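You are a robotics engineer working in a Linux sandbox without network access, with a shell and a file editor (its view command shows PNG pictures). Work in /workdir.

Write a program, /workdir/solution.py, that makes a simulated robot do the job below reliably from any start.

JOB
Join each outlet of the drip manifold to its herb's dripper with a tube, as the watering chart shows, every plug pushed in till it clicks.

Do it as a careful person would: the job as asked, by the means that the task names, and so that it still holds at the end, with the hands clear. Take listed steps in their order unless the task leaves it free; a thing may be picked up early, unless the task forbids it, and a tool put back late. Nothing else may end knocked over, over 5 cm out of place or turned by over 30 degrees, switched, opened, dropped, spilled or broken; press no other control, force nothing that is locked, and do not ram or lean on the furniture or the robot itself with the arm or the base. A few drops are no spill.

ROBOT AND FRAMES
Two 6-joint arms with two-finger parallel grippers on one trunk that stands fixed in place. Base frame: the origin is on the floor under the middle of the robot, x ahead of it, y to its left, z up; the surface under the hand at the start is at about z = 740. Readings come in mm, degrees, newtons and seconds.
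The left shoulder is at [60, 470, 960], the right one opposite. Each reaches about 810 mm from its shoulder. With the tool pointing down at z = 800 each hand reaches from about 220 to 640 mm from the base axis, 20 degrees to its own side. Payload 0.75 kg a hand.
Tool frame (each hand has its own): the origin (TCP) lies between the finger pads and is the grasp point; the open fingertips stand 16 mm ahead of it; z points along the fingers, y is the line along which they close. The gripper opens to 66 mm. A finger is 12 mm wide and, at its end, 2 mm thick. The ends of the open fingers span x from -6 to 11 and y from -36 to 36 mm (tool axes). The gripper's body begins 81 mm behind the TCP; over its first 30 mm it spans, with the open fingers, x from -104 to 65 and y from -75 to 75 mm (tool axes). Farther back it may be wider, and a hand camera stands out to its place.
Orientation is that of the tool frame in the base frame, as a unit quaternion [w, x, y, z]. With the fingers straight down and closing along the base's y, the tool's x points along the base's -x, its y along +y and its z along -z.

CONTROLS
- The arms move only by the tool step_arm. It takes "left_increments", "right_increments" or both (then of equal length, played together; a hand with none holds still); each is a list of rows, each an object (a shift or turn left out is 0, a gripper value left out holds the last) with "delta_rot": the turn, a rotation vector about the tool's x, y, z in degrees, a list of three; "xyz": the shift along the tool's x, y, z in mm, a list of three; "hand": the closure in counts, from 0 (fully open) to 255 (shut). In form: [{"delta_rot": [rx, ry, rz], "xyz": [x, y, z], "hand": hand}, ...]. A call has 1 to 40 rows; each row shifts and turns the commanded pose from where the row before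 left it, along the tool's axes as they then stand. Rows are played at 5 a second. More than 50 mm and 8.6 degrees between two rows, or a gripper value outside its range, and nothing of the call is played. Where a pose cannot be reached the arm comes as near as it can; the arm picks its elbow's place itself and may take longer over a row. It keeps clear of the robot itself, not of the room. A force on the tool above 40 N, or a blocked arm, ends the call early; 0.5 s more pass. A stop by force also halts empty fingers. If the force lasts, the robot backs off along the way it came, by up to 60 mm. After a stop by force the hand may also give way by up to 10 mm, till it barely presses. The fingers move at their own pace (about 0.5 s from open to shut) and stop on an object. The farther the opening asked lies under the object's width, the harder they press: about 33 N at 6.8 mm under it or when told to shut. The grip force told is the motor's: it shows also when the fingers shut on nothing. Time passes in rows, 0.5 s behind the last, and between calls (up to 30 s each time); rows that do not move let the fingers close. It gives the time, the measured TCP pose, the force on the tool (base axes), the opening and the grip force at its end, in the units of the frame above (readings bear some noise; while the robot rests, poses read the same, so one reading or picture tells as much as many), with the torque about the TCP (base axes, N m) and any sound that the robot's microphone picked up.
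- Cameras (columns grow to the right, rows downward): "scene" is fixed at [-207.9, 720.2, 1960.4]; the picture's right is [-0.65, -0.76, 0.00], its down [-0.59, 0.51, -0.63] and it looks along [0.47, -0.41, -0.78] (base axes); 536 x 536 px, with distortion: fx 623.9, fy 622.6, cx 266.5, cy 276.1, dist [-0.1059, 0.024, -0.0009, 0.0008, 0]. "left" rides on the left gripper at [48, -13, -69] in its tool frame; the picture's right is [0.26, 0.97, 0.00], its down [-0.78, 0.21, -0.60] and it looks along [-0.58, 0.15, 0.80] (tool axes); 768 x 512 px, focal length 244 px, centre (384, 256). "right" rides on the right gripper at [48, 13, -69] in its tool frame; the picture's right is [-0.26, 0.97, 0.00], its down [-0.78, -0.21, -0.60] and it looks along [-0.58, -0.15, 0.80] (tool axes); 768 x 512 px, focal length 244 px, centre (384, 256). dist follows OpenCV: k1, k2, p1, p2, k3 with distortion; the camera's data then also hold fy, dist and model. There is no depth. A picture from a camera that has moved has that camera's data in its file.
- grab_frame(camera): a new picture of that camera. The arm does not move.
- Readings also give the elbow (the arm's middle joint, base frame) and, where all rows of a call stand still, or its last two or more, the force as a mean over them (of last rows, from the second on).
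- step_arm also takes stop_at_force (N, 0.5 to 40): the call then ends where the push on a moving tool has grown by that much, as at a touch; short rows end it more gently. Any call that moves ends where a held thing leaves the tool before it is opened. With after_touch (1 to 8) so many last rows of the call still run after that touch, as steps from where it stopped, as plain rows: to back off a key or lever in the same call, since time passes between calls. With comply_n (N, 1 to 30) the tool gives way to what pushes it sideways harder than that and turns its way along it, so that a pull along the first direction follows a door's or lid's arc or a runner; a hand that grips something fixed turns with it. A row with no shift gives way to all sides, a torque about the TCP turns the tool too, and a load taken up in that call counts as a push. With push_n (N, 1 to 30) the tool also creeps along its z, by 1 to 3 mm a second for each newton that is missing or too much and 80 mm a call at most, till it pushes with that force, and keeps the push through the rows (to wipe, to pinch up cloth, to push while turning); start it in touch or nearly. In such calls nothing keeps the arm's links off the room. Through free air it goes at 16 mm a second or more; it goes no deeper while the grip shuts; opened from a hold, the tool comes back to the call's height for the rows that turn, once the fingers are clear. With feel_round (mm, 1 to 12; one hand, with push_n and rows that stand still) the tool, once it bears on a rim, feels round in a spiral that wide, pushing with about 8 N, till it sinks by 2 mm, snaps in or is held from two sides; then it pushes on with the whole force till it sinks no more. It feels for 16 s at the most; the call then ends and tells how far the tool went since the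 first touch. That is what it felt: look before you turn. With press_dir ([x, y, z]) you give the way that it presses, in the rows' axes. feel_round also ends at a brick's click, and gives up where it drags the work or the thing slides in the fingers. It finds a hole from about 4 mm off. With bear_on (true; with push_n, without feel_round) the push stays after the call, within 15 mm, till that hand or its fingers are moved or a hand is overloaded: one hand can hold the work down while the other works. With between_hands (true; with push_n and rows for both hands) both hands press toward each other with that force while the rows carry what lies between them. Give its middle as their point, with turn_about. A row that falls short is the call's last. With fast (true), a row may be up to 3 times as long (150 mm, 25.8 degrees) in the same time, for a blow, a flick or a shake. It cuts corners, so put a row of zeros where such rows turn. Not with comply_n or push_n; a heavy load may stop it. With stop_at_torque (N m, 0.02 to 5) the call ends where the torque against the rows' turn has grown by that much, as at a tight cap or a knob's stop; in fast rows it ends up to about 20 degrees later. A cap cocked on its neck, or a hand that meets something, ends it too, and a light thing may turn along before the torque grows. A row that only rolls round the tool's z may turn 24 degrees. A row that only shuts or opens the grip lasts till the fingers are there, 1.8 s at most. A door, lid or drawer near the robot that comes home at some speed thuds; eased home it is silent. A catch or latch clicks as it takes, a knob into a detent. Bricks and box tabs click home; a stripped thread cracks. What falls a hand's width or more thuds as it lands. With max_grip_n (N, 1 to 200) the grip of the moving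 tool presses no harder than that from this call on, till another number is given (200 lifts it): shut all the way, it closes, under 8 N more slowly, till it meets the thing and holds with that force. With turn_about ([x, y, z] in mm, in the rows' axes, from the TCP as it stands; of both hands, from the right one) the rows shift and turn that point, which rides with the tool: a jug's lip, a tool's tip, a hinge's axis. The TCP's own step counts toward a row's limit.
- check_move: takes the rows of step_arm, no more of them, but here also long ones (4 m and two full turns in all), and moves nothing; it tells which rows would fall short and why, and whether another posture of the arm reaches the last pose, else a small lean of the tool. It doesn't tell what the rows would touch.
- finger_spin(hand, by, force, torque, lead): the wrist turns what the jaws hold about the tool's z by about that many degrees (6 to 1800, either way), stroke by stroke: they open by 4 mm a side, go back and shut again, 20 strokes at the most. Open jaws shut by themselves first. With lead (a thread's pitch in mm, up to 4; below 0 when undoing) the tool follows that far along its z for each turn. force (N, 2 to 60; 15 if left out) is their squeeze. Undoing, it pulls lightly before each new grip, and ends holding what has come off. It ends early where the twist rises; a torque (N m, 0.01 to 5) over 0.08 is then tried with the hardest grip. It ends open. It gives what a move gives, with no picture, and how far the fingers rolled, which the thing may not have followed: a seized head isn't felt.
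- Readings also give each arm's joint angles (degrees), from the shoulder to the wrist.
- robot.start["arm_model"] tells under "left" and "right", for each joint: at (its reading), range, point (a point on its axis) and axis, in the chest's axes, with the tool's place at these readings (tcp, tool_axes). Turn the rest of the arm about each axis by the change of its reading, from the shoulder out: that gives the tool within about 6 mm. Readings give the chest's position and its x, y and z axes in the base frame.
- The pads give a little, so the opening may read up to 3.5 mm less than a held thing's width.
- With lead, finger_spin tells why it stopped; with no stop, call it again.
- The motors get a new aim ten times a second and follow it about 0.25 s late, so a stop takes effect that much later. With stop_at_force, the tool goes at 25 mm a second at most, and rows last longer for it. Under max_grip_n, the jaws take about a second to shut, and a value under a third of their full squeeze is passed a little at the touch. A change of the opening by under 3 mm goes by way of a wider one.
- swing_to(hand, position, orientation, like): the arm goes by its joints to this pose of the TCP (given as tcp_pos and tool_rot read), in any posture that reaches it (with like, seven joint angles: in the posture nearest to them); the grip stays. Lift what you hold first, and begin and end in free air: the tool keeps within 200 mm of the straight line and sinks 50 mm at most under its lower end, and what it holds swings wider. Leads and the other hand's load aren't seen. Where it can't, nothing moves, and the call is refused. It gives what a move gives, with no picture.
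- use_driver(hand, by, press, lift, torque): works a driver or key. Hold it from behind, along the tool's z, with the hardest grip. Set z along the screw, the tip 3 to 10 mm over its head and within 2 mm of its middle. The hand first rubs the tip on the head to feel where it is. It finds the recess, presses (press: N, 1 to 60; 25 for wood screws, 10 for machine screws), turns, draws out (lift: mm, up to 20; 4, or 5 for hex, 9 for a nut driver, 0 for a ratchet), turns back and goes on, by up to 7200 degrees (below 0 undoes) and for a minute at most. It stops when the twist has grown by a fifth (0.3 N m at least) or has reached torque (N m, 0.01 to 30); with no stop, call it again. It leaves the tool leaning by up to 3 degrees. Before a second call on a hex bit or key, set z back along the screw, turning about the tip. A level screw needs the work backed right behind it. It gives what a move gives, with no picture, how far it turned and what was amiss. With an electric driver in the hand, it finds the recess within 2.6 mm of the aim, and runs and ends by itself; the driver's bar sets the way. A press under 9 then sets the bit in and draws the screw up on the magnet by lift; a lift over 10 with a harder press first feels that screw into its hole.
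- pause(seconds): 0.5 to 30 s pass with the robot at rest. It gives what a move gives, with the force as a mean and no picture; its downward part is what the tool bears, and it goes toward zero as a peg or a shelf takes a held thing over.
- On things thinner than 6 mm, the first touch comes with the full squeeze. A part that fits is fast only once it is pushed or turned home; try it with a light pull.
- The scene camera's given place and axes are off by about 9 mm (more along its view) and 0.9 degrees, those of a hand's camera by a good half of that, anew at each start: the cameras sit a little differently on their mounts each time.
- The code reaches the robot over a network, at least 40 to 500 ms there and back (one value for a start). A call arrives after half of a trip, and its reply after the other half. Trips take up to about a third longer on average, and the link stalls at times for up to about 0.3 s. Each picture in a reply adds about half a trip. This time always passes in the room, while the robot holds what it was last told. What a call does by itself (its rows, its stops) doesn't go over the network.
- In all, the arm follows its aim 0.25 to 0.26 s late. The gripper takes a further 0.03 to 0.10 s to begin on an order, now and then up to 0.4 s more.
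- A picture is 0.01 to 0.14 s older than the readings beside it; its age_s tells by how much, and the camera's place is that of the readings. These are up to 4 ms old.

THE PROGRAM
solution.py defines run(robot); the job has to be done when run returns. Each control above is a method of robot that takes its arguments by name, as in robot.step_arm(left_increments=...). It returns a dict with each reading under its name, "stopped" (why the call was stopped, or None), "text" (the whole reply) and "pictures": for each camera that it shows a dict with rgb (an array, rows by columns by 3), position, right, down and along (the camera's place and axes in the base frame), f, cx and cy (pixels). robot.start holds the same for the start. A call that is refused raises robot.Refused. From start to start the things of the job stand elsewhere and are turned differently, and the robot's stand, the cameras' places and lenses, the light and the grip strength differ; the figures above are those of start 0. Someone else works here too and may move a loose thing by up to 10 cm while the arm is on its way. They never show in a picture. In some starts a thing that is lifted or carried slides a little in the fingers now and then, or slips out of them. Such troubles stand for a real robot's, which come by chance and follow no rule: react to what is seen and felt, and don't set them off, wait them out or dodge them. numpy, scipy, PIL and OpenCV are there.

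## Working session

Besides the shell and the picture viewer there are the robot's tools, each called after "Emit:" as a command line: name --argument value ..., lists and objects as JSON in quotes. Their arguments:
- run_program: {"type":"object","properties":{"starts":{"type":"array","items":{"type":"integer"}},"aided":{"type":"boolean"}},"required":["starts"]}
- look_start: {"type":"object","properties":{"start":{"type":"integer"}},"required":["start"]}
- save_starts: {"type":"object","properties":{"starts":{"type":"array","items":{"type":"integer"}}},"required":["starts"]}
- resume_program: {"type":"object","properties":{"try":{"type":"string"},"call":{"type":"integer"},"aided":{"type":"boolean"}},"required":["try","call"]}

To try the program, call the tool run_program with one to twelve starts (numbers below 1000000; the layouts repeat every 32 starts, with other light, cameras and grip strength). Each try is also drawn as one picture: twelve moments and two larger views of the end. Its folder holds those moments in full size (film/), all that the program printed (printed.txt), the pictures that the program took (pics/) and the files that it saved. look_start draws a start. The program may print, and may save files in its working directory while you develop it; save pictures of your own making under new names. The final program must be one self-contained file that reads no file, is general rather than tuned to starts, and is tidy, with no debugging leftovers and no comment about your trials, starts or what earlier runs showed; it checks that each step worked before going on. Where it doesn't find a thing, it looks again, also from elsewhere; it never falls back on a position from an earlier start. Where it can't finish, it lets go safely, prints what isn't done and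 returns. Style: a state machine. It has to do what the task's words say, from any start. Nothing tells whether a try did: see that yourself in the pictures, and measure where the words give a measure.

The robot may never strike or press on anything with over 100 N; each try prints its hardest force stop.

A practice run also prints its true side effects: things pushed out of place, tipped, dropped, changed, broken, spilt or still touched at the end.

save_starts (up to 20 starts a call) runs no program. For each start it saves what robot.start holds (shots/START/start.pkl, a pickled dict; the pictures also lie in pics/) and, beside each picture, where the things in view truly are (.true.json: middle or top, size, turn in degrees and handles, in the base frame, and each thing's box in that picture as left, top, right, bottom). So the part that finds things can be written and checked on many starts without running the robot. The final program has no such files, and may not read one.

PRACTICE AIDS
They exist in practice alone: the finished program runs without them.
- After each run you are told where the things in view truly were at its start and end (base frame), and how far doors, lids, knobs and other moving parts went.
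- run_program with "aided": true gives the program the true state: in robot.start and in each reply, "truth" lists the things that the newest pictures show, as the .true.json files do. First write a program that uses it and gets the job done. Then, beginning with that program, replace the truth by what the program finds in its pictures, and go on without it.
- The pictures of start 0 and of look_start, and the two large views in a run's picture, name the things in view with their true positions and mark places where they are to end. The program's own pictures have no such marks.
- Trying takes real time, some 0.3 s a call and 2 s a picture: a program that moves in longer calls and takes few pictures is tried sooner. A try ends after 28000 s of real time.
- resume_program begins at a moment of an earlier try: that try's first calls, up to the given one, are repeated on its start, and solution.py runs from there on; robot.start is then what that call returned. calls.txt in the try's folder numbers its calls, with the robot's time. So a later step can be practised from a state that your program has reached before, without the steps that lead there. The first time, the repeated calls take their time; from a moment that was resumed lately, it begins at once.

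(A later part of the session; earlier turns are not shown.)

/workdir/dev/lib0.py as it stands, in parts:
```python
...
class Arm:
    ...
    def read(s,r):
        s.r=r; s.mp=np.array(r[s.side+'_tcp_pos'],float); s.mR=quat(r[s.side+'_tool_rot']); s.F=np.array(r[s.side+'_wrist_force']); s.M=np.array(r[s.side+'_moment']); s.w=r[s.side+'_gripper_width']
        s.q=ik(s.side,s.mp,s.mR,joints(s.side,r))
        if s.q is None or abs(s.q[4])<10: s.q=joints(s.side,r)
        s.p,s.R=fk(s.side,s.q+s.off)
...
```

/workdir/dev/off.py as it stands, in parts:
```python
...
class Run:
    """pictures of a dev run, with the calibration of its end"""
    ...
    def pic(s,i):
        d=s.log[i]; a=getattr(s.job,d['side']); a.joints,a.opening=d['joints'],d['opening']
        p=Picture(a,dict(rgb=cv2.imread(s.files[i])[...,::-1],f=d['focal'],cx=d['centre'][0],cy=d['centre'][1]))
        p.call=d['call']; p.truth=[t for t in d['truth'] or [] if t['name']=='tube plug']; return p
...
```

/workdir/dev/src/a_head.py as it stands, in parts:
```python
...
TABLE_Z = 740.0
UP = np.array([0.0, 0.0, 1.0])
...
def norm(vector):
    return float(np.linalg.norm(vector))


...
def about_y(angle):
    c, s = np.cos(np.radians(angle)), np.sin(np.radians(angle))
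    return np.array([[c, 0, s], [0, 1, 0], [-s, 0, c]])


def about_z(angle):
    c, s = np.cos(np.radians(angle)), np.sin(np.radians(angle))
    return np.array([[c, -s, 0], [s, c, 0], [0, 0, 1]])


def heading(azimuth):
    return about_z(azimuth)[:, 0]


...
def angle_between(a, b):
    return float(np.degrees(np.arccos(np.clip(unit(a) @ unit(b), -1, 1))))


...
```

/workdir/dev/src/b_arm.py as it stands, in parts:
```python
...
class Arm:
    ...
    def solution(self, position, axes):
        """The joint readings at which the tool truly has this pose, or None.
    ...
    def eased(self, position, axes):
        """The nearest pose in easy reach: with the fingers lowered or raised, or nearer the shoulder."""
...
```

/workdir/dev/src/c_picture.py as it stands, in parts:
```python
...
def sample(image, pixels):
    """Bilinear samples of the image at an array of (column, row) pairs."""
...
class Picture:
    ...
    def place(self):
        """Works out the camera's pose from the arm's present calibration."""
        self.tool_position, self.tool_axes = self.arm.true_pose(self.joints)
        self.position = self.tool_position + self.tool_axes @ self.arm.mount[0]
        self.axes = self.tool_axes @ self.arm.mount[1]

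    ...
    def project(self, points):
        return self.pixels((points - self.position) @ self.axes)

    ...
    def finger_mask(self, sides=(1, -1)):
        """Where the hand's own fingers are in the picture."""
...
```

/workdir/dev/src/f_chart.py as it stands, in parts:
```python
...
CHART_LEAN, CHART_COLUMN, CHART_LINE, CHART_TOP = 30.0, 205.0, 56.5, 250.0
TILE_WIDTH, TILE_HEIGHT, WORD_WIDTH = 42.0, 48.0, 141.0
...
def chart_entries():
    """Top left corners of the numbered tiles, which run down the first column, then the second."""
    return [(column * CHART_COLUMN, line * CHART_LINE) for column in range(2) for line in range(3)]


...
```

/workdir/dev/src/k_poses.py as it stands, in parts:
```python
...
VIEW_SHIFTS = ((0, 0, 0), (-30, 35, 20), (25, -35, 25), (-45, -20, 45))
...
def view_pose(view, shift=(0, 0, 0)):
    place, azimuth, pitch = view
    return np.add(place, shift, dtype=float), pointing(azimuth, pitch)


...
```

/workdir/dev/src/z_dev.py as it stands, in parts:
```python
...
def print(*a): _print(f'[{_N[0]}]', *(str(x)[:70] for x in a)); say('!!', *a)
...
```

View /workdir/dev/m.png

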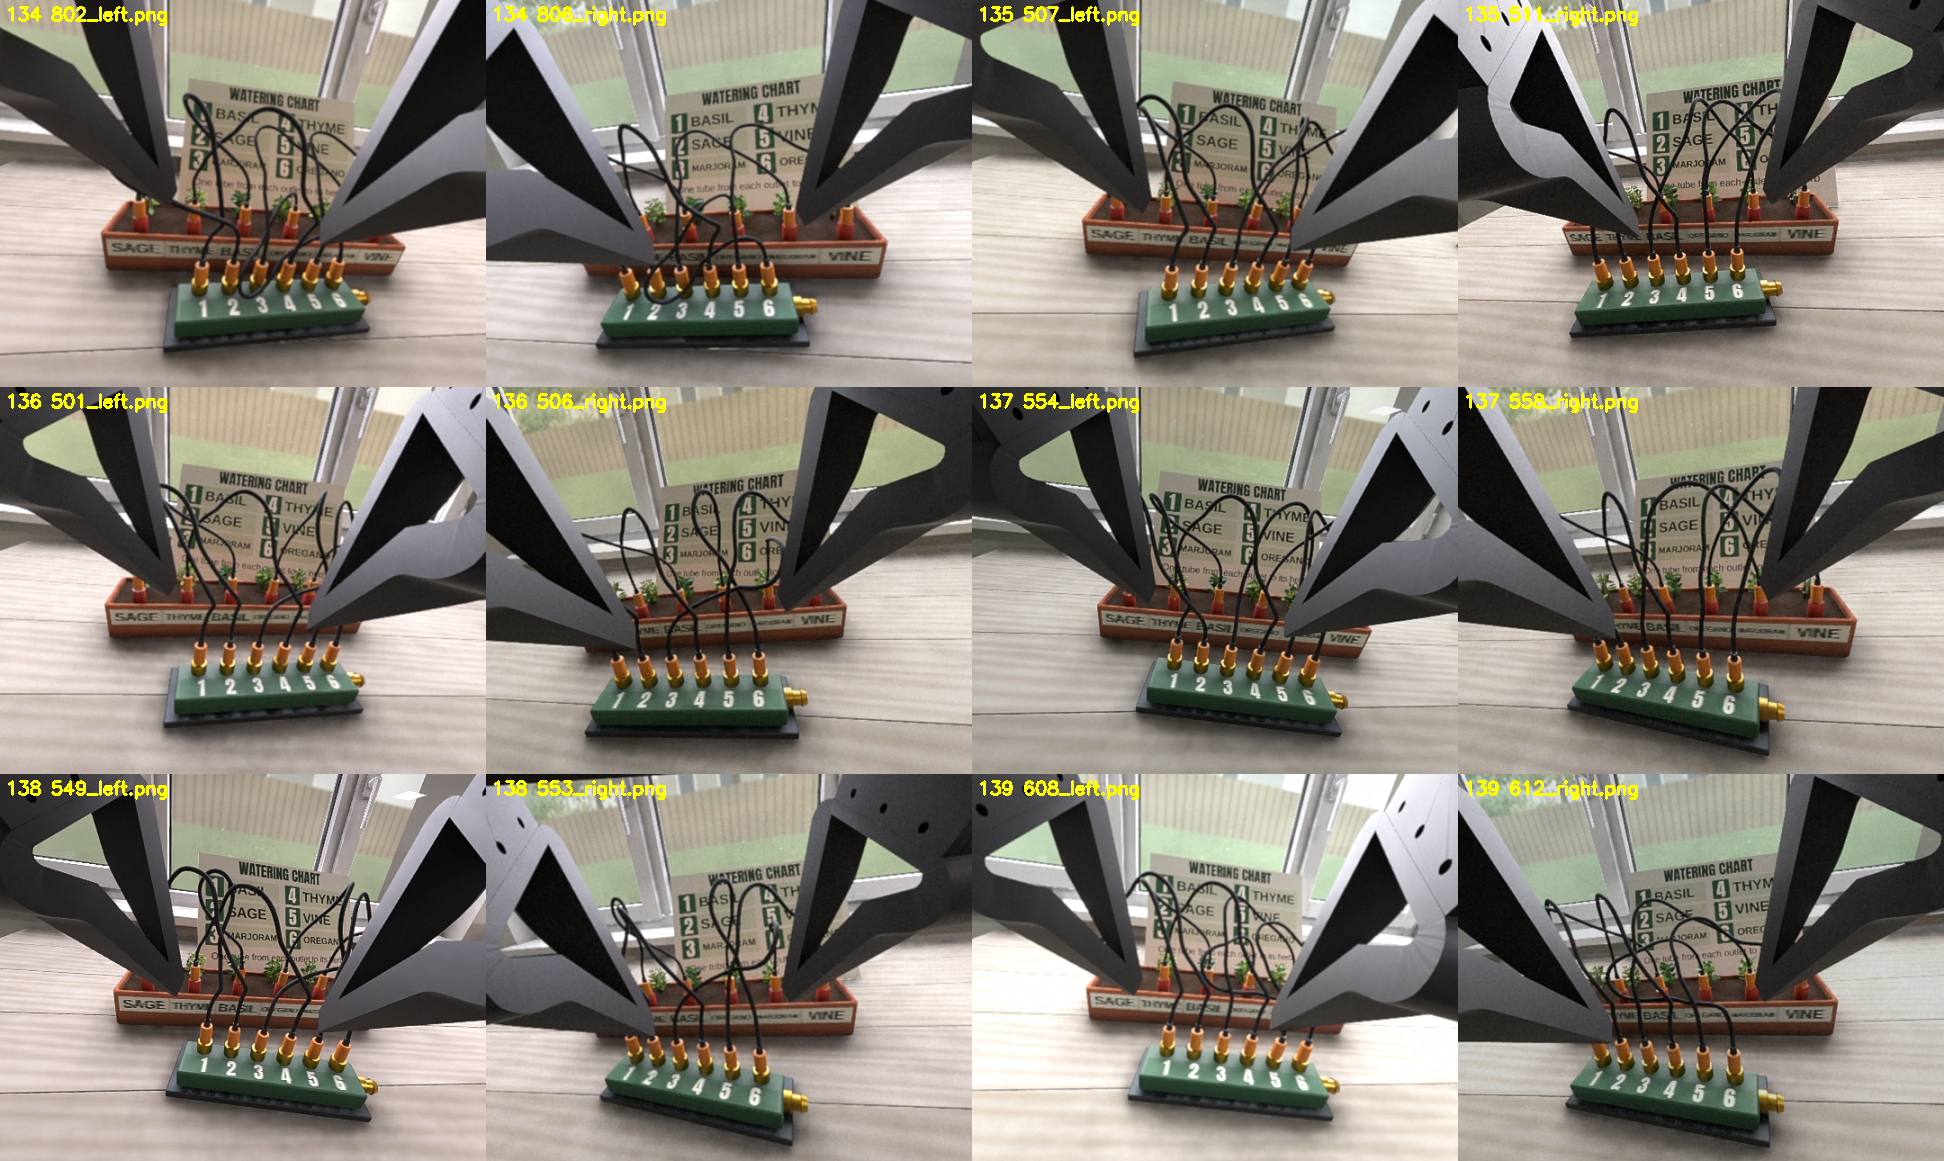

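```bash
cd /workdir/dev; cat > v43.py <<'EOF'
import cv2,glob,sys,numpy as np
ims=[]
for s in sys.argv[2:]:
    fs=sorted(glob.glob(f'/workdir/runs/{sys.argv[1]}_start{s}/pics/*.png'),key=lambda f:int(f.split('/')[-1].split('_')[0]))
    for f in fs[-2:]:
        im=np.ascontiguousarray(cv2.imread(f)[::-1,::-1][220:320,215:585]); im=cv2.resize(im,None,fx=2.4,fy=1.6,interpolation=cv2.INTER_CUBIC)
        cv2.putText(im,f'{s}',(5,20),0,0.7,(0,255,255),2); ims.append(im)
cv2.imwrite('/workdir/dev/m.png',np.vstack([np.hstack(ims[i:i+2]) for i in range(0,len(ims),2)]))
EOF
python v43.py 042 128 129 130 131 132 133 134 135 136 137 138 139; cat src/f_chart.py
```

```text
# ------------------------------------------------------------------------------------- chart

CHART_LEAN, CHART_COLUMN, CHART_LINE, CHART_TOP = 30.0, 205.0, 56.5, 250.0
TILE_WIDTH, TILE_HEIGHT, WORD_WIDTH = 42.0, 48.0, 141.0
LABEL_AHEAD, LABEL_TOP, LABEL_HEIGHT = 23.0, 800.0, 34.0


def chart_patch(picture, stand, left, top, width, height, step):
    """Grey picture of a part of the chart, measured from the top left corner of the first tile.

    stand is the x, y and azimuth of the chart's foot below that corner, and a rise of the print.
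    """
    across = heading(stand[2] - 90)
    down = -about_z(stand[2]) @ about_y(CHART_LEAN) @ UP
    origin = np.r_[stand[:2], TABLE_Z] + left * across + (top - CHART_TOP - stand[3]) * down
    image, shown = picture.flatten(origin, step * across, step * down,
                                   int(width / step), int(height / step))
    return image.mean(2), shown


def chart_entries():
    """Top left corners of the numbered tiles, which run down the first column, then the second."""
    return [(column * CHART_COLUMN, line * CHART_LINE) for column in range(2) for line in range(3)]


def find_chart(picture):
    """The stand at which the picture best shows the pattern of the six tiles."""
    step, margin = 2.0, 12.0
    width, height = CHART_COLUMN + TILE_WIDTH + 2 * margin, 3 * CHART_LINE + margin
    y, x = np.mgrid[:int(height / step), :int(width / step)] * step - margin
    pattern = np.ones(x.shape, np.float32)
    for left, top in chart_entries():
        across, down = np.abs(x - left - TILE_WIDTH / 2), np.abs(y - top - TILE_HEIGHT / 2)
        pattern[(x > left + 50) & (x < left + 160) & (down < 10)] = 0.6
        pattern[(across < TILE_WIDTH / 2) & (down < TILE_HEIGHT / 2)] = 0
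        pattern[(across < 11) & (down < 21)] = 0.6
    pattern = cv2.GaussianBlur(pattern, (0, 0), 1)

    def likeness(stand, aside, above):
        grey, _ = chart_patch(picture, stand, -margin - aside, -margin - above,
                              width + 2 * aside, height + 2 * above, step)
        return cv2.matchTemplate(np.log(grey + 20), pattern, cv2.TM_CCOEFF_NORMED)

    best, aside, above = (0, None), 320, 12
    for depth in range(590, 800, 12):
        for azimuth in range(-18, 19, 6):
            _, score, _, (column, line) = cv2.minMaxLoc(likeness([depth, 240, azimuth, 0], aside, above))
            foot = [depth, 240] + (column * step - aside) * heading(azimuth - 90)[:2]
            if score > best[0]:
                best = (score, np.r_[foot, azimuth, above - line * step])
    if best[0] < 0.5:
        raise Setback("the chart is not in sight")
    simplex = best[1] + np.vstack([np.zeros(4), 3 * np.eye(4)])
    return minimize(lambda stand: -likeness(stand, 0, 0)[0, 0], best[1], method="Nelder-Mead",
                    options={"initial_simplex": simplex, "xatol": 0.2, "fatol": 1e-3}).x


def chart_words(picture, stand):
    """The word beside each number, cut out with a small border."""
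    words = []
    for left, top in chart_entries():
        grey, shown = chart_patch(picture, stand, left + TILE_WIDTH + 3, top + 4,
                                  WORD_WIDTH, TILE_HEIGHT - 8, 0.5)
        paper = np.percentile(grey, 80)
        ink = grey < (paper + np.percentile(grey, 3)) / 2
        lines = np.flatnonzero(ink.mean(1) > 0.35 * ink.mean(1).max())
        if not shown.all() or len(lines) < 15:
            raise Setback("a word of the chart is hidden")
        columns = np.flatnonzero(ink[lines[0]:lines[-1]].mean(0) > 0.1)
        word = grey[lines[0]:lines[-1] + 1, columns[0]:columns[-1] + 1]
        words.append(np.pad(word, len(word) // 5, constant_values=paper))
    return words


def label_scores(words, picture, drippers):
    """How well each word of the chart matches the label under each dripper."""
    across, step = heading(drippers.azimuth), 0.5
    width = drippers.spacing + 12
    scores = np.zeros((len(words), 6))
    for number, top in enumerate(drippers.sockets()):
        origin = np.r_[top[:2], LABEL_TOP] + LABEL_AHEAD * np.cross(across, UP) - width / 2 * across
        label = picture.flatten(origin, step * across, -step * UP, int(width / step),
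                                int(LABEL_HEIGHT / step))[0].mean(2)
        for index, word in enumerate(words):
            for columns in np.geomspace(0.6, 1.05, 22) * drippers.spacing / step:
                for squash in (0.85, 1.0):
                    size = int(columns), int(columns * squash * word.shape[0] / word.shape[1])
                    if size[1] < len(label):
                        scaled = cv2.GaussianBlur(cv2.resize(word, size, interpolation=cv2.INTER_AREA),
                                                  (0, 0), 1.0)
                        match = cv2.matchTemplate(label, scaled, cv2.TM_CCOEFF_NORMED).max()
                        scores[index, number] = max(scores[index, number], match)
    return scores


def match_labels(words, label_pictures, drippers):
    """For each outlet, the number of the dripper whose label has its word."""
    scores = np.max([label_scores(words, picture, drippers) for picture in label_pictures], 0)
    outlets, partners = linear_sum_assignment(scores, maximize=True)
    paired = scores[:, partners]
    lead = np.add.outer(paired.diagonal(), paired.diagonal()) - paired - paired.T + np.eye(6)
    if lead.min() < 0.12 or np.median(paired.diagonal()) < 0.7:
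        raise Setback("the words of the chart do not clearly match the labels")
    return dict(zip(outlets.tolist(), partners.tolist()))
```

View /workdir/dev/m.png

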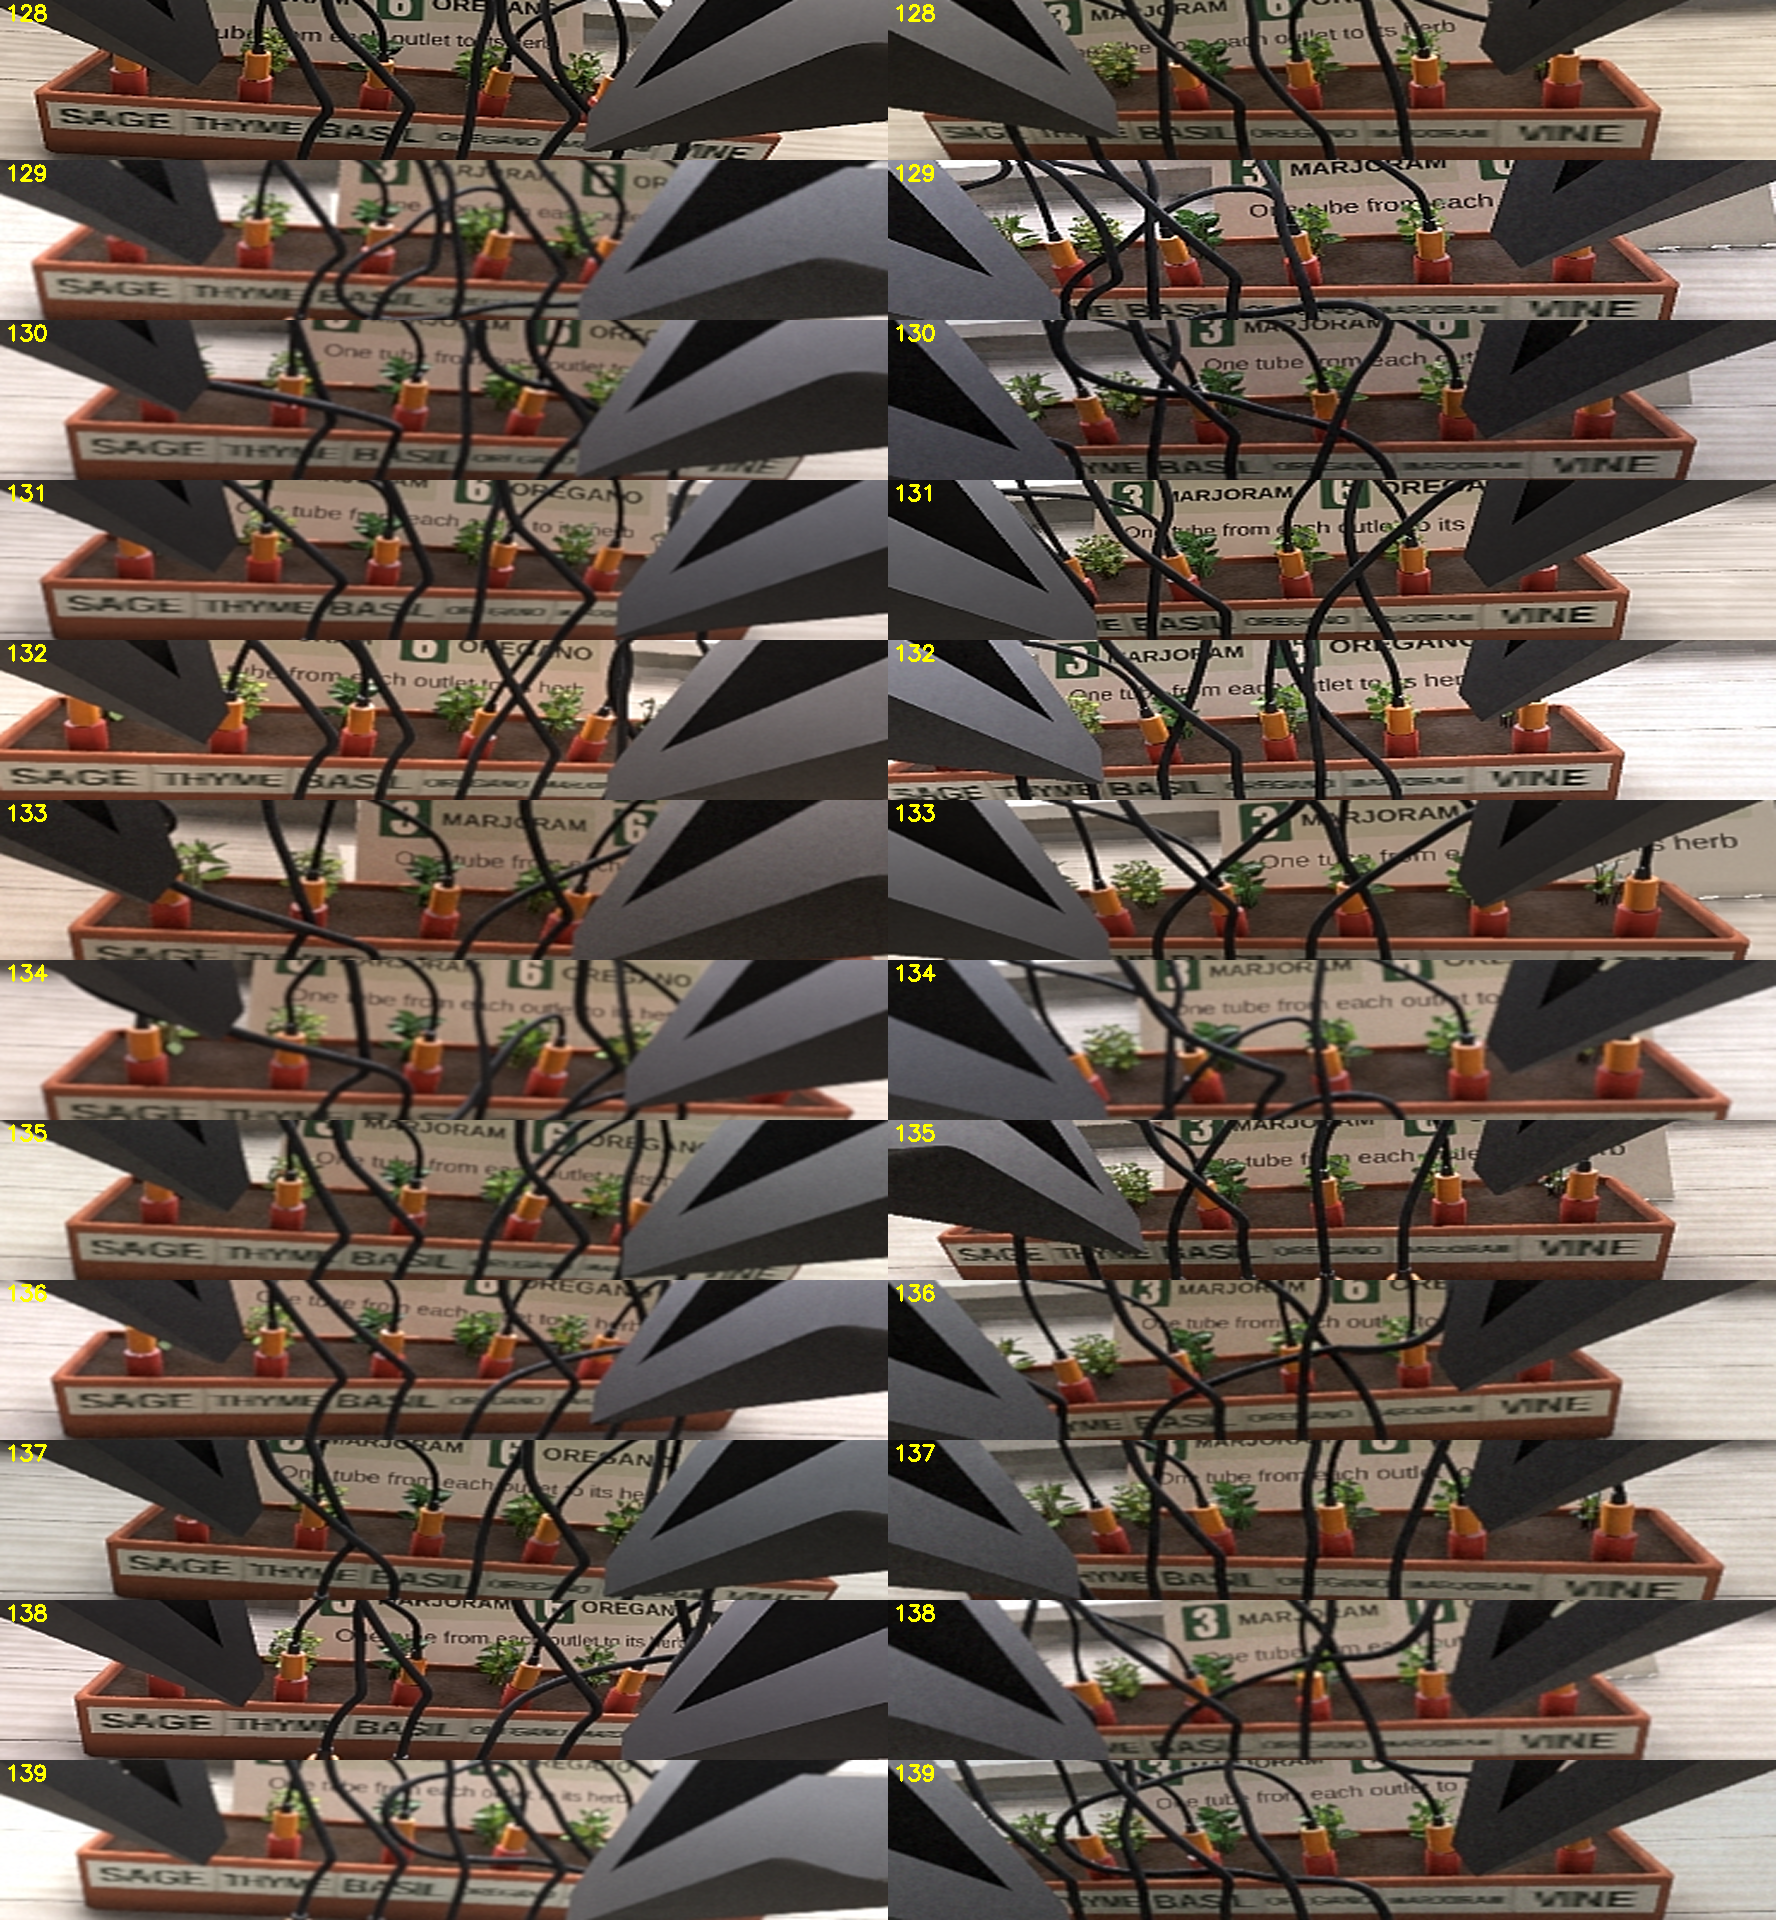

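```bash
cd /workdir/dev; cat > v44.py <<'EOF'
import cv2,glob,sys,numpy as np
def pics(s): return [f for f in sorted(glob.glob(f'/workdir/runs/042_start{s}/pics/*.png'),key=lambda f:int(f.split('/')[-1].split('_')[0])) if '/000_' not in f]
ims=[]
for s,i in ((133,8),(133,21),(134,8),(134,21),(134,34),(138,8),(138,21),(128,8)):
    im=np.ascontiguousarray(cv2.imread(pics(s)[i])[::-1,::-1][100:480,140:640]); cv2.putText(im,f'{s}:{i}',(5,20),0,0.7,(0,255,255),2); ims.append(im)
im=cv2.imread(sorted(glob.glob('/workdir/runs/042_start138/film/*.png'))[-1]); print(im.shape)
h,w=im.shape[:2]; ims.append(cv2.resize(im[int(h*.36):int(h*.64),int(w*.30):int(w*.72)],(500,380),interpolation=cv2.INTER_CUBIC))
cv2.imwrite('m.png',np.vstack([np.hstack(ims[i:i+3]) for i in range(0,9,3)]))
EOF
python v44.py; sed -n 1,75p src/c_picture.py
```

```text
(400, 640, 3)
# ---------------------------------------------------------------------------------- pictures

TABLE_SHADE = (1.0, 0.95, 0.895)


def camera_axes(camera):
    left, _, right = np.linalg.svd(np.array([camera["right"], camera["down"], camera["along"]]).T)
    return left @ right


def sample(image, pixels):
    """Bilinear samples of the image at an array of (column, row) pairs."""
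    flat = np.asarray(pixels, np.float32).reshape(-1, 2)
    padded = np.zeros((-(-len(flat) // 512) * 512, 2), np.float32)
    padded[:len(flat)] = flat
    values = cv2.remap(image, padded.reshape(-1, 512, 2), None, cv2.INTER_LINEAR,
                       borderMode=cv2.BORDER_REPLICATE)
    return values.reshape(len(padded), -1)[:len(flat)].reshape(pixels.shape[:-1] + image.shape[2:])


def ramp(value, low, high):
    return np.clip((value - low) / (high - low), 0, 1)


def balanced(rgb, gains):
    """The colours with these gains applied; what was overexposed stays so."""
    return np.minimum(rgb * np.maximum(gains, ramp(rgb, 0, 252)), 255)


def finger_outline(half_opening, side):
    """Tool-frame corners of a finger's end, each followed by a point up its edge."""
    return np.array([[7.7, 0, FINGER_TIP], [13.0, 11.3, -10], [-2.6, 0, FINGER_TIP],
                     [-10.7, 1.9, -10]]) * [1, side, 1] + [0, side * half_opening, 0]


class Picture:
    """A hand camera's picture, with the joint readings at which it was taken."""

    def __init__(self, arm, camera):
        self.arm, self.joints, self.opening = arm, arm.joints.copy(), arm.opening
        self.rgb = balanced(np.asarray(camera["rgb"], np.float32), arm.colour_gains)
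        self.focal, self.centre = float(camera["f"]), np.array([camera["cx"], camera["cy"]], float)
        self.size = np.array(self.rgb.shape[1::-1])
        self.place()

    def place(self):
        """Works out the camera's pose from the arm's present calibration."""
        self.tool_position, self.tool_axes = self.arm.true_pose(self.joints)
        self.position = self.tool_position + self.tool_axes @ self.arm.mount[0]
        self.axes = self.tool_axes @ self.arm.mount[1]

    def pixels(self, in_camera):
        return in_camera[..., :2] / np.maximum(in_camera[..., 2:], 1) * self.focal + self.centre

    def project(self, points):
        return self.pixels((points - self.position) @ self.axes)

    def ray(self, pixels):
        flat = (np.asarray(pixels, float) - self.centre) / self.focal
        return unit(np.concatenate([flat, np.ones(flat.shape[:-1] + (1,))], -1) @ self.axes.T)

    def at_height(self, pixels, height):
        ray = self.ray(pixels)
        return self.position + ray * (height - self.position[2]) / np.minimum(ray[..., 2:], -1e-3)

    def finger_mask(self, sides=(1, -1)):
        """Where the hand's own fingers are in the picture."""
        mask = np.zeros(self.rgb.shape[:2], np.uint8)
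        for side in sides:
            tip, outer, far_tip, inner = finger_outline(self.opening / 2, side)
            corners = np.array([tip, far_tip, tip + 2.3 * (outer - tip),
                                far_tip + 3.2 * (inner - far_tip),
                                tip + [12, side * 45, -60], tip + [0, side * 45, -85]])
            hull = cv2.convexHull(self.project(self.tool_position + corners @ self.tool_axes.T)
                                  .astype(np.float32))
```

View /workdir/dev/m.png

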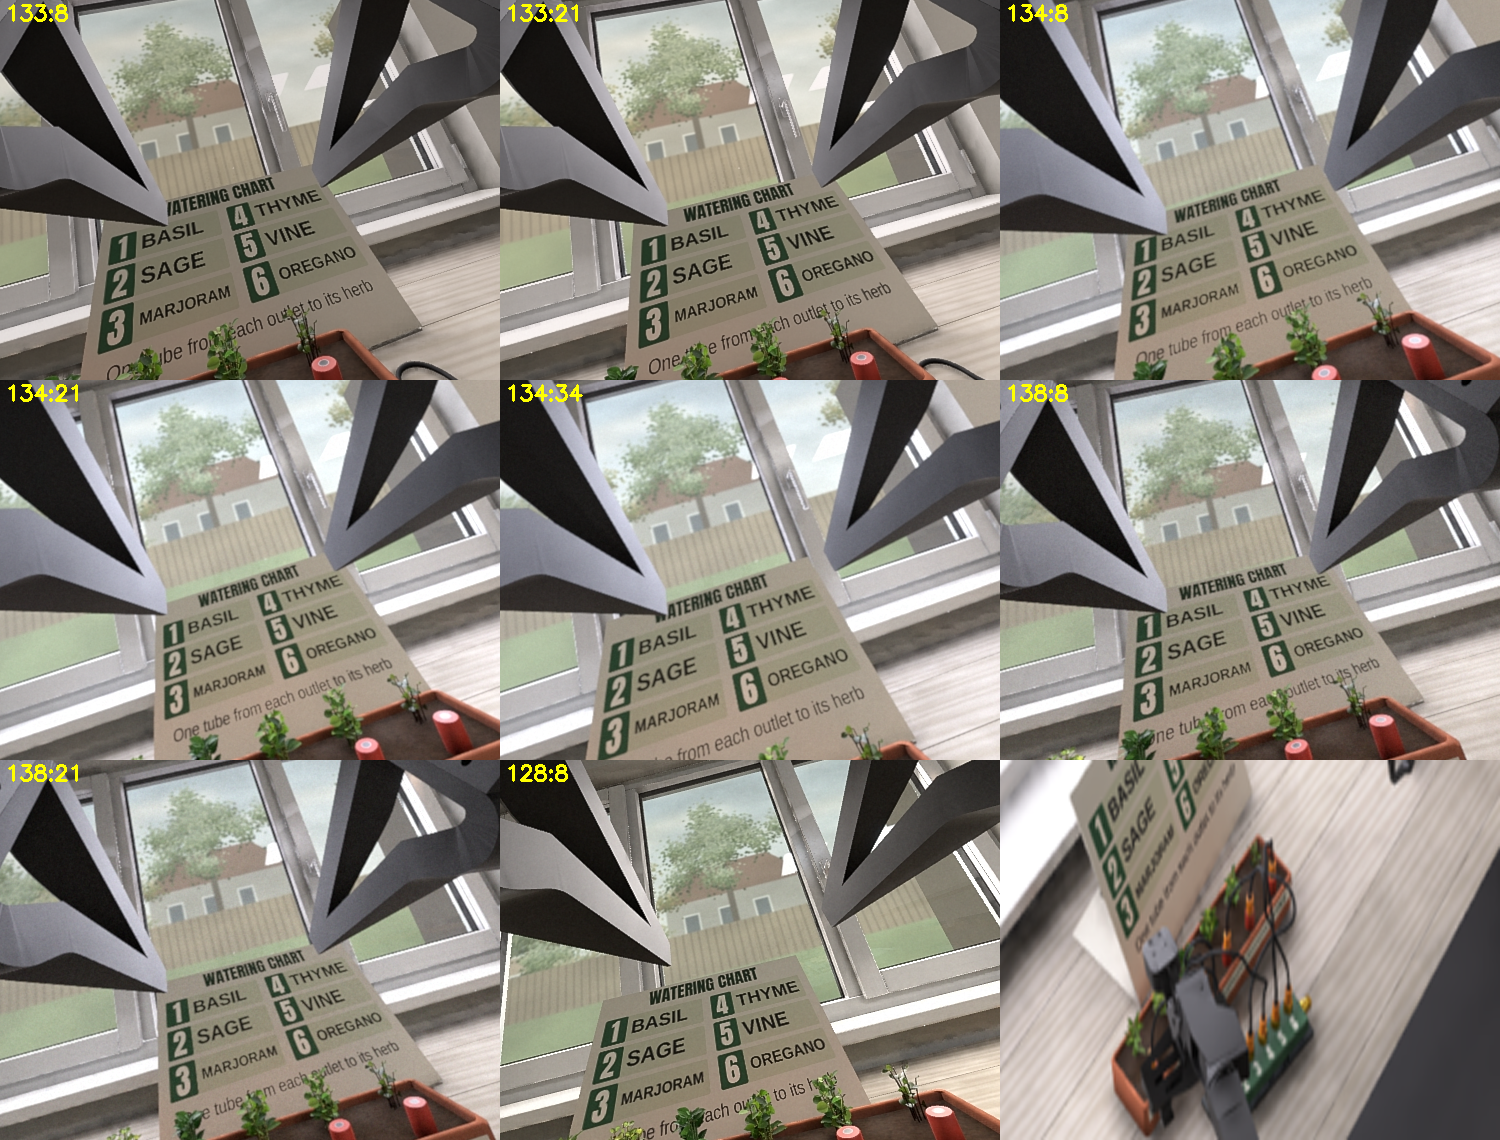

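```bash
cd /workdir/dev; python - <<'EOF'
import cv2
im=cv2.imread('/workdir/runs/042_start138/film.png'); cv2.imwrite('m.png',cv2.resize(im[600:],None,fx=1.5,fy=1.5,interpolation=cv2.INTER_CUBIC))
EOF
sed -n 75,100p src/c_picture.py; cat > t52.py <<'EOF'
exec(open('off.py').read())
np.set_printoptions(precision=0,suppress=True)
def margins(p,stand):
    across=heading(stand[2]-90); down=-about_z(stand[2])@about_y(CHART_LEAN)@UP
    pts=np.array([np.r_[stand[:2],TABLE_Z]+(l+x)*across+(t+y-CHART_TOP-stand[3])*down for l,t in chart_entries() for x in np.linspace(0,45+WORD_WIDTH,14) for y in (4,44)])
    px=p.project(pts); d=cv2.distanceTransform((p.finger_mask()==0).astype(np.uint8),cv2.DIST_L2,3)
    return sample(d,px).min(), min(px.min(),(p.size-px).min()), np.median(np.linalg.norm(px[::2]-px[1::2],axis=1))
seen={}; C=[(380,0,960,8,72),(380,0,960,8,76),(380,0,960,8,80),(380,20,970,5,76),(380,20,980,5,76)]; out=[]
for d in sorted(glob.glob('/workdir/runs/03[6789]_*')+glob.glob('/workdir/runs/040_*'))[::-1]:
    n=int(d.split('start')[1])%32
    if n in seen or not os.path.exists(d+'/log.pkl'): continue
    r=Run(d.split('/')[-1]); 
    if r.job.chart_stand is None: continue
    seen[n]=1; p=r.pic(8); row=[margins(p,r.job.chart_stand)]; pitch=angle_between(p.tool_axes[:,2],-UP); z=p.tool_position[2]
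    for c in C:
        p.joints=p.arm.solution(*p.arm.eased(*view_pose((c[:3],c[3],c[4])))); p.place(); row.append(margins(p,r.job.chart_stand))
    out.append(row); print(n,'pitch %.0f z %.0f'%(pitch,z),np.array(row)[:,0],np.array(row)[:,1])
o=np.array(out); print(len(o)); print(o.min(0)); print(np.median(o,0))
EOF
python t52.py
```

```text
                                  .astype(np.float32))
            cv2.fillConvexPoly(mask, np.round(hull).astype(np.int32), 1)
        return mask

    def shows(self, pixels, sides=(1, -1), margin=2):
        inside = ((pixels > margin) & (pixels < self.size - 1 - margin)).all(-1)
        fingers = cv2.dilate(self.finger_mask(sides), np.ones((2 * margin + 1,) * 2, np.uint8))
        return inside & (sample(fingers.astype(np.float32), pixels) < 0.5)

    def flatten(self, origin, across, down, columns, rows):
        """The picture of a plane, sampled from origin in steps across and down; and its mask."""
        grid = (origin + np.arange(columns)[None, :, None] * np.asarray(across, float)
                + np.arange(rows)[:, None, None] * np.asarray(down, float))
        pixels = self.project(grid)
        return sample(self.rgb, pixels), self.shows(pixels)


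def calibrate_colours(arm, pictures):
    """Takes out the camera's colour cast, going by pictures that mostly show the table."""
    colours = np.vstack([picture.rgb[::4, ::4].reshape(-1, 3) for picture in pictures])
    lit = colours[((colours / arm.colour_gains).max(1) < 250)
                  & (colours.min(1) > 0.6 * np.percentile(colours.min(1), 75))]
    gains = (TABLE_SHADE / np.median(lit / lit[:, :1], 0)).astype(np.float32)
    arm.colour_gains = arm.colour_gains * gains
    for picture in pictures:
        picture.rgb = balanced(picture.rgb, gains)
1 pitch 71 z 960 [14. 16. 30. 44. 35. 41.] [82. 80. 58. 34. 48. 39.]
0 pitch 74 z 963 [13.  6. 23. 42. 30. 36.] [ 21.  33.   5. -27. -12. -23.]
31 pitch 72 z 962 [14. 15. 32. 44. 37. 42.] [53. 71. 48. 21. 36. 28.]
30 pitch 74 z 966 [40. 29. 43. 58. 49. 55.] [78. 83. 61. 36. 50. 42.]
26 pitch 74 z 965 [30. 20. 34. 49. 40. 45.] [79. 83. 61. 38. 52. 43.]
17 pitch 72 z 959 [20. 22. 39. 57. 44. 49.] [76. 63. 38. 11. 24. 17.]
13 pitch 69 z 953 [11. 24. 41. 59. 46. 51.] [66. 59. 34.  6. 21. 12.]
12 pitch 73 z 962 [21. 16. 32. 49. 37. 43.] [39. 46. 21. -8.  5. -5.]
11 pitch 73 z 961 [19. 13. 28. 44. 34. 38.] [64. 67. 43. 17. 32. 23.]
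10 pitch 69 z 952 [ 9. 25. 39. 54. 45. 50.] [73. 60. 36.  9. 23. 13.]
9 pitch 70 z 953 [11. 26. 40. 55. 45. 50.] [91. 90. 69. 46. 60. 53.]
4 pitch 73 z 963 [15. 12. 28. 46. 34. 40.] [ 22.  32.   5. -26. -12. -23.]
23 pitch 72 z 957 [21. 21. 33. 49. 39. 43.] [72. 78. 55. 30. 44. 36.]
20 pitch 73 z 961 [14. 15. 30. 45. 35. 40.] [77. 78. 56. 31. 45. 37.]
16 pitch 73 z 963 [23. 22. 38. 55. 44. 50.] [59. 50. 24. -4. 10.  0.]
8 pitch 74 z 963 [12.  6. 23. 40. 28. 34.] [52. 55. 30.  2. 16.  7.]
6 pitch 70 z 954 [ 9. 15. 29. 44. 34. 40.] [72. 67. 44. 19. 32. 23.]
3 pitch 70 z 954 [12. 22. 37. 51. 42. 48.] [73. 66. 43. 17. 30. 21.]
14 pitch 73 z 963 [15. 16. 31. 46. 36. 41.] [91. 96. 75. 51. 66. 59.]
7 pitch 73 z 960 [24. 18. 31. 46. 38. 44.] [55. 64. 40. 14. 28. 18.]
5 pitch 69 z 949 [ 4. 19. 33. 48. 39. 44.] [59. 60. 36. 10. 24. 13.]
2 pitch 75 z 967 [30. 17. 31. 46. 37. 42.] [61. 70. 47. 21. 35. 26.]
29 pitch 72 z 958 [ 0.  3. 20. 36. 26. 32.] [ 55.  37.  10. -21.  -6. -17.]
28 pitch 74 z 963 [23. 17. 34. 52. 39. 44.] [55. 60. 35.  8. 22. 13.]
24
[[  0.  21.  19.]
 [  3.  32.  20.]
 [ 20.   5.  21.]
 [ 36. -27.  22.]
 [ 26. -12.  21.]
 [ 32. -23.  22.]]
[[14. 65. 23.]
 [17. 65. 23.]
 [32. 41. 25.]
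 [47. 15. 26.]
 [38. 29. 25.]
 [43. 20. 26.]]
```

View /workdir/dev/m.png

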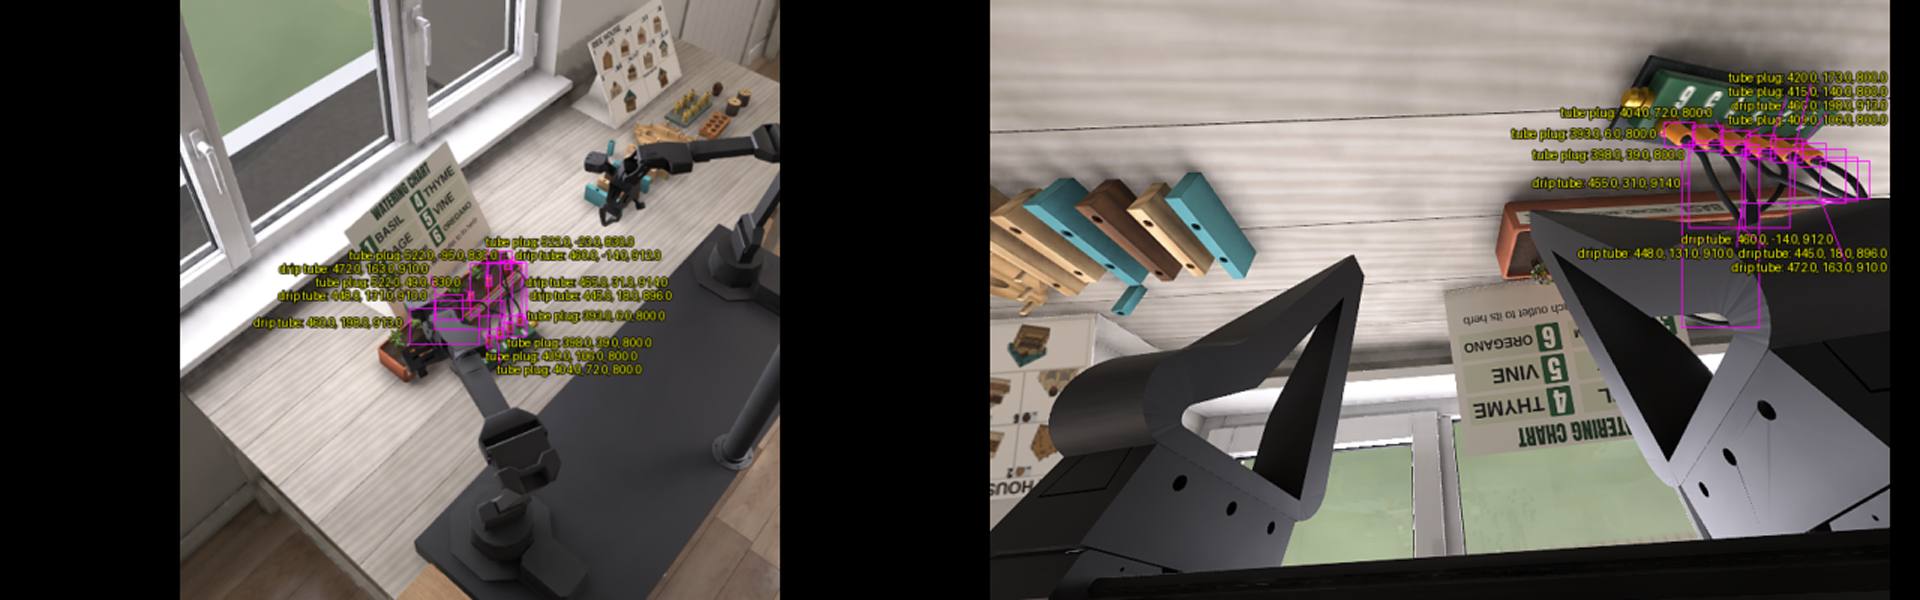

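```bash
cd /workdir/dev; python - <<'EOF'
import cv2,glob,numpy as np
fs=[f for f in sorted(glob.glob('/workdir/runs/042_start138/pics/*.png'),key=lambda f:int(f.split('/')[-1].split('_')[0]))]
ims=[]
for f in fs[-11:-2]:
    im=np.ascontiguousarray(cv2.resize(cv2.imread(f)[::-1,::-1],None,fx=.75,fy=.75,interpolation=cv2.INTER_AREA)); cv2.putText(im,f.split('/')[-1],(5,20),0,.6,(0,255,255),2); ims.append(im)
cv2.imwrite('m.png',np.vstack([np.hstack(ims[i:i+3]) for i in range(0,9,3)]))
EOF
cat > t53.py <<'EOF'
exec(open('t52.py').read().split('seen={}')[0])
seen={}; out=[]
C=[(380,0,960,8,72),(380,0,960,8,74),(360,0,960,8,73),(360,0,960,8,75),(360,0,945,8,77),(360,0,930,8,80),(360,20,945,8,77),(360,-20,945,8,77),(360,0,945,0,77),(360,0,945,16,77),(345,0,950,8,76),(380,0,930,8,80),(380,0,920,8,82)]
for d in sorted(glob.glob('/workdir/runs/03[0-9]_*')+glob.glob('/workdir/runs/040_*'))[::-1]:
    n=int(d.split('start')[1])%32
    if n in seen or not os.path.exists(d+'/log.pkl'): continue
    try: r=Run(d.split('/')[-1]); p=r.pic(8)
    except Exception: continue
    if r.job.chart_stand is None or p.arm.side!='right' or p.call>25: continue
    seen[n]=1; a=p.arm; row=[]
    for c in C:
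        rr=[]
        for sh in VIEW_SHIFTS:
            o,t=a.offsets,a.tool_shift; a.offsets,a.tool_shift=np.zeros(6),np.zeros(3)
            p.joints=a.solution(*a.eased(*view_pose((c[:3],c[3],c[4]),sh))); a.offsets,a.tool_shift=o,t; p.place(); rr.append(margins(p,r.job.chart_stand))
        row.append(rr)
    out.append(row)
o=np.array(out); print(len(o))
for i,c in enumerate(C): print(c,'first: min',o[:,i,0].min(0),'p15',np.percentile(o[:,i,0],15,axis=0),'med',np.median(o[:,i,0],0),'ok per shift',(o[:,i,:,:2].min(-1)>9).sum(0),'worst best',o[:,i,:,:2].min(-1).max(1).min().round())
EOF
python t53.py
```

```text
32
(380, 0, 960, 8, 72) first: min [ 0. 22. 19.] p15 [10. 48. 21.] med [15. 65. 23.] ok per shift [27 29 26 30] worst best 17.0
(380, 0, 960, 8, 74) first: min [ 0.  8. 20.] p15 [17. 35. 22.] med [23. 53. 23.] ok per shift [29 31 20 28] worst best 8.0
(360, 0, 960, 8, 73) first: min [ 0. 23. 19.] p15 [14. 48. 20.] med [20. 65. 22.] ok per shift [29 31 27 30] worst best 21.0
(360, 0, 960, 8, 75) first: min [ 4.  9. 19.] p15 [21. 35. 21.] med [28. 53. 23.] ok per shift [29 31 20 27] worst best 9.0
(360, 0, 945, 8, 77) first: min [ 4.  9. 19.] p15 [21. 34. 21.] med [28. 53. 22.] ok per shift [29 31 20 26] worst best 9.0
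(360, 0, 930, 8, 80) first: min [ 8.  2. 19.] p15 [25. 26. 21.] med [33. 48. 22.] ok per shift [28 30 18 22] worst best 2.0
(360, 20, 945, 8, 77) first: min [ 5. 12. 19.] p15 [21. 37. 21.] med [27. 57. 22.] ok per shift [30 32 22 27] worst best 12.0
(360, -20, 945, 8, 77) first: min [ 4.  6. 19.] p15 [23. 30. 21.] med [28. 50. 23.] ok per shift [29 30 19 24] worst best 6.0
(360, 0, 945, 0, 77) first: min [  3. -25.  19.] p15 [22.  6. 21.] med [29. 33. 23.] ok per shift [25 26  9 14] worst best -25.0
(360, 0, 945, 16, 77) first: min [ 5. 33. 19.] p15 [20. 52. 20.] med [28. 69. 23.] ok per shift [30 32 30 30] worst best 27.0
(345, 0, 950, 8, 76) first: min [ 3. 17. 18.] p15 [20. 40. 20.] med [27. 59. 22.] ok per shift [30 32 24 29] worst best 17.0
(380, 0, 930, 8, 80) first: min [ 7. -5. 20.] p15 [23. 21. 22.] med [31. 43. 23.] ok per shift [28 30 11 19] worst best -5.0
(380, 0, 920, 8, 82) first: min [10. -9. 20.] p15 [26. 16. 22.] med [34. 40. 23.] ok per shift [30 29 11 14] worst best -9.0
```

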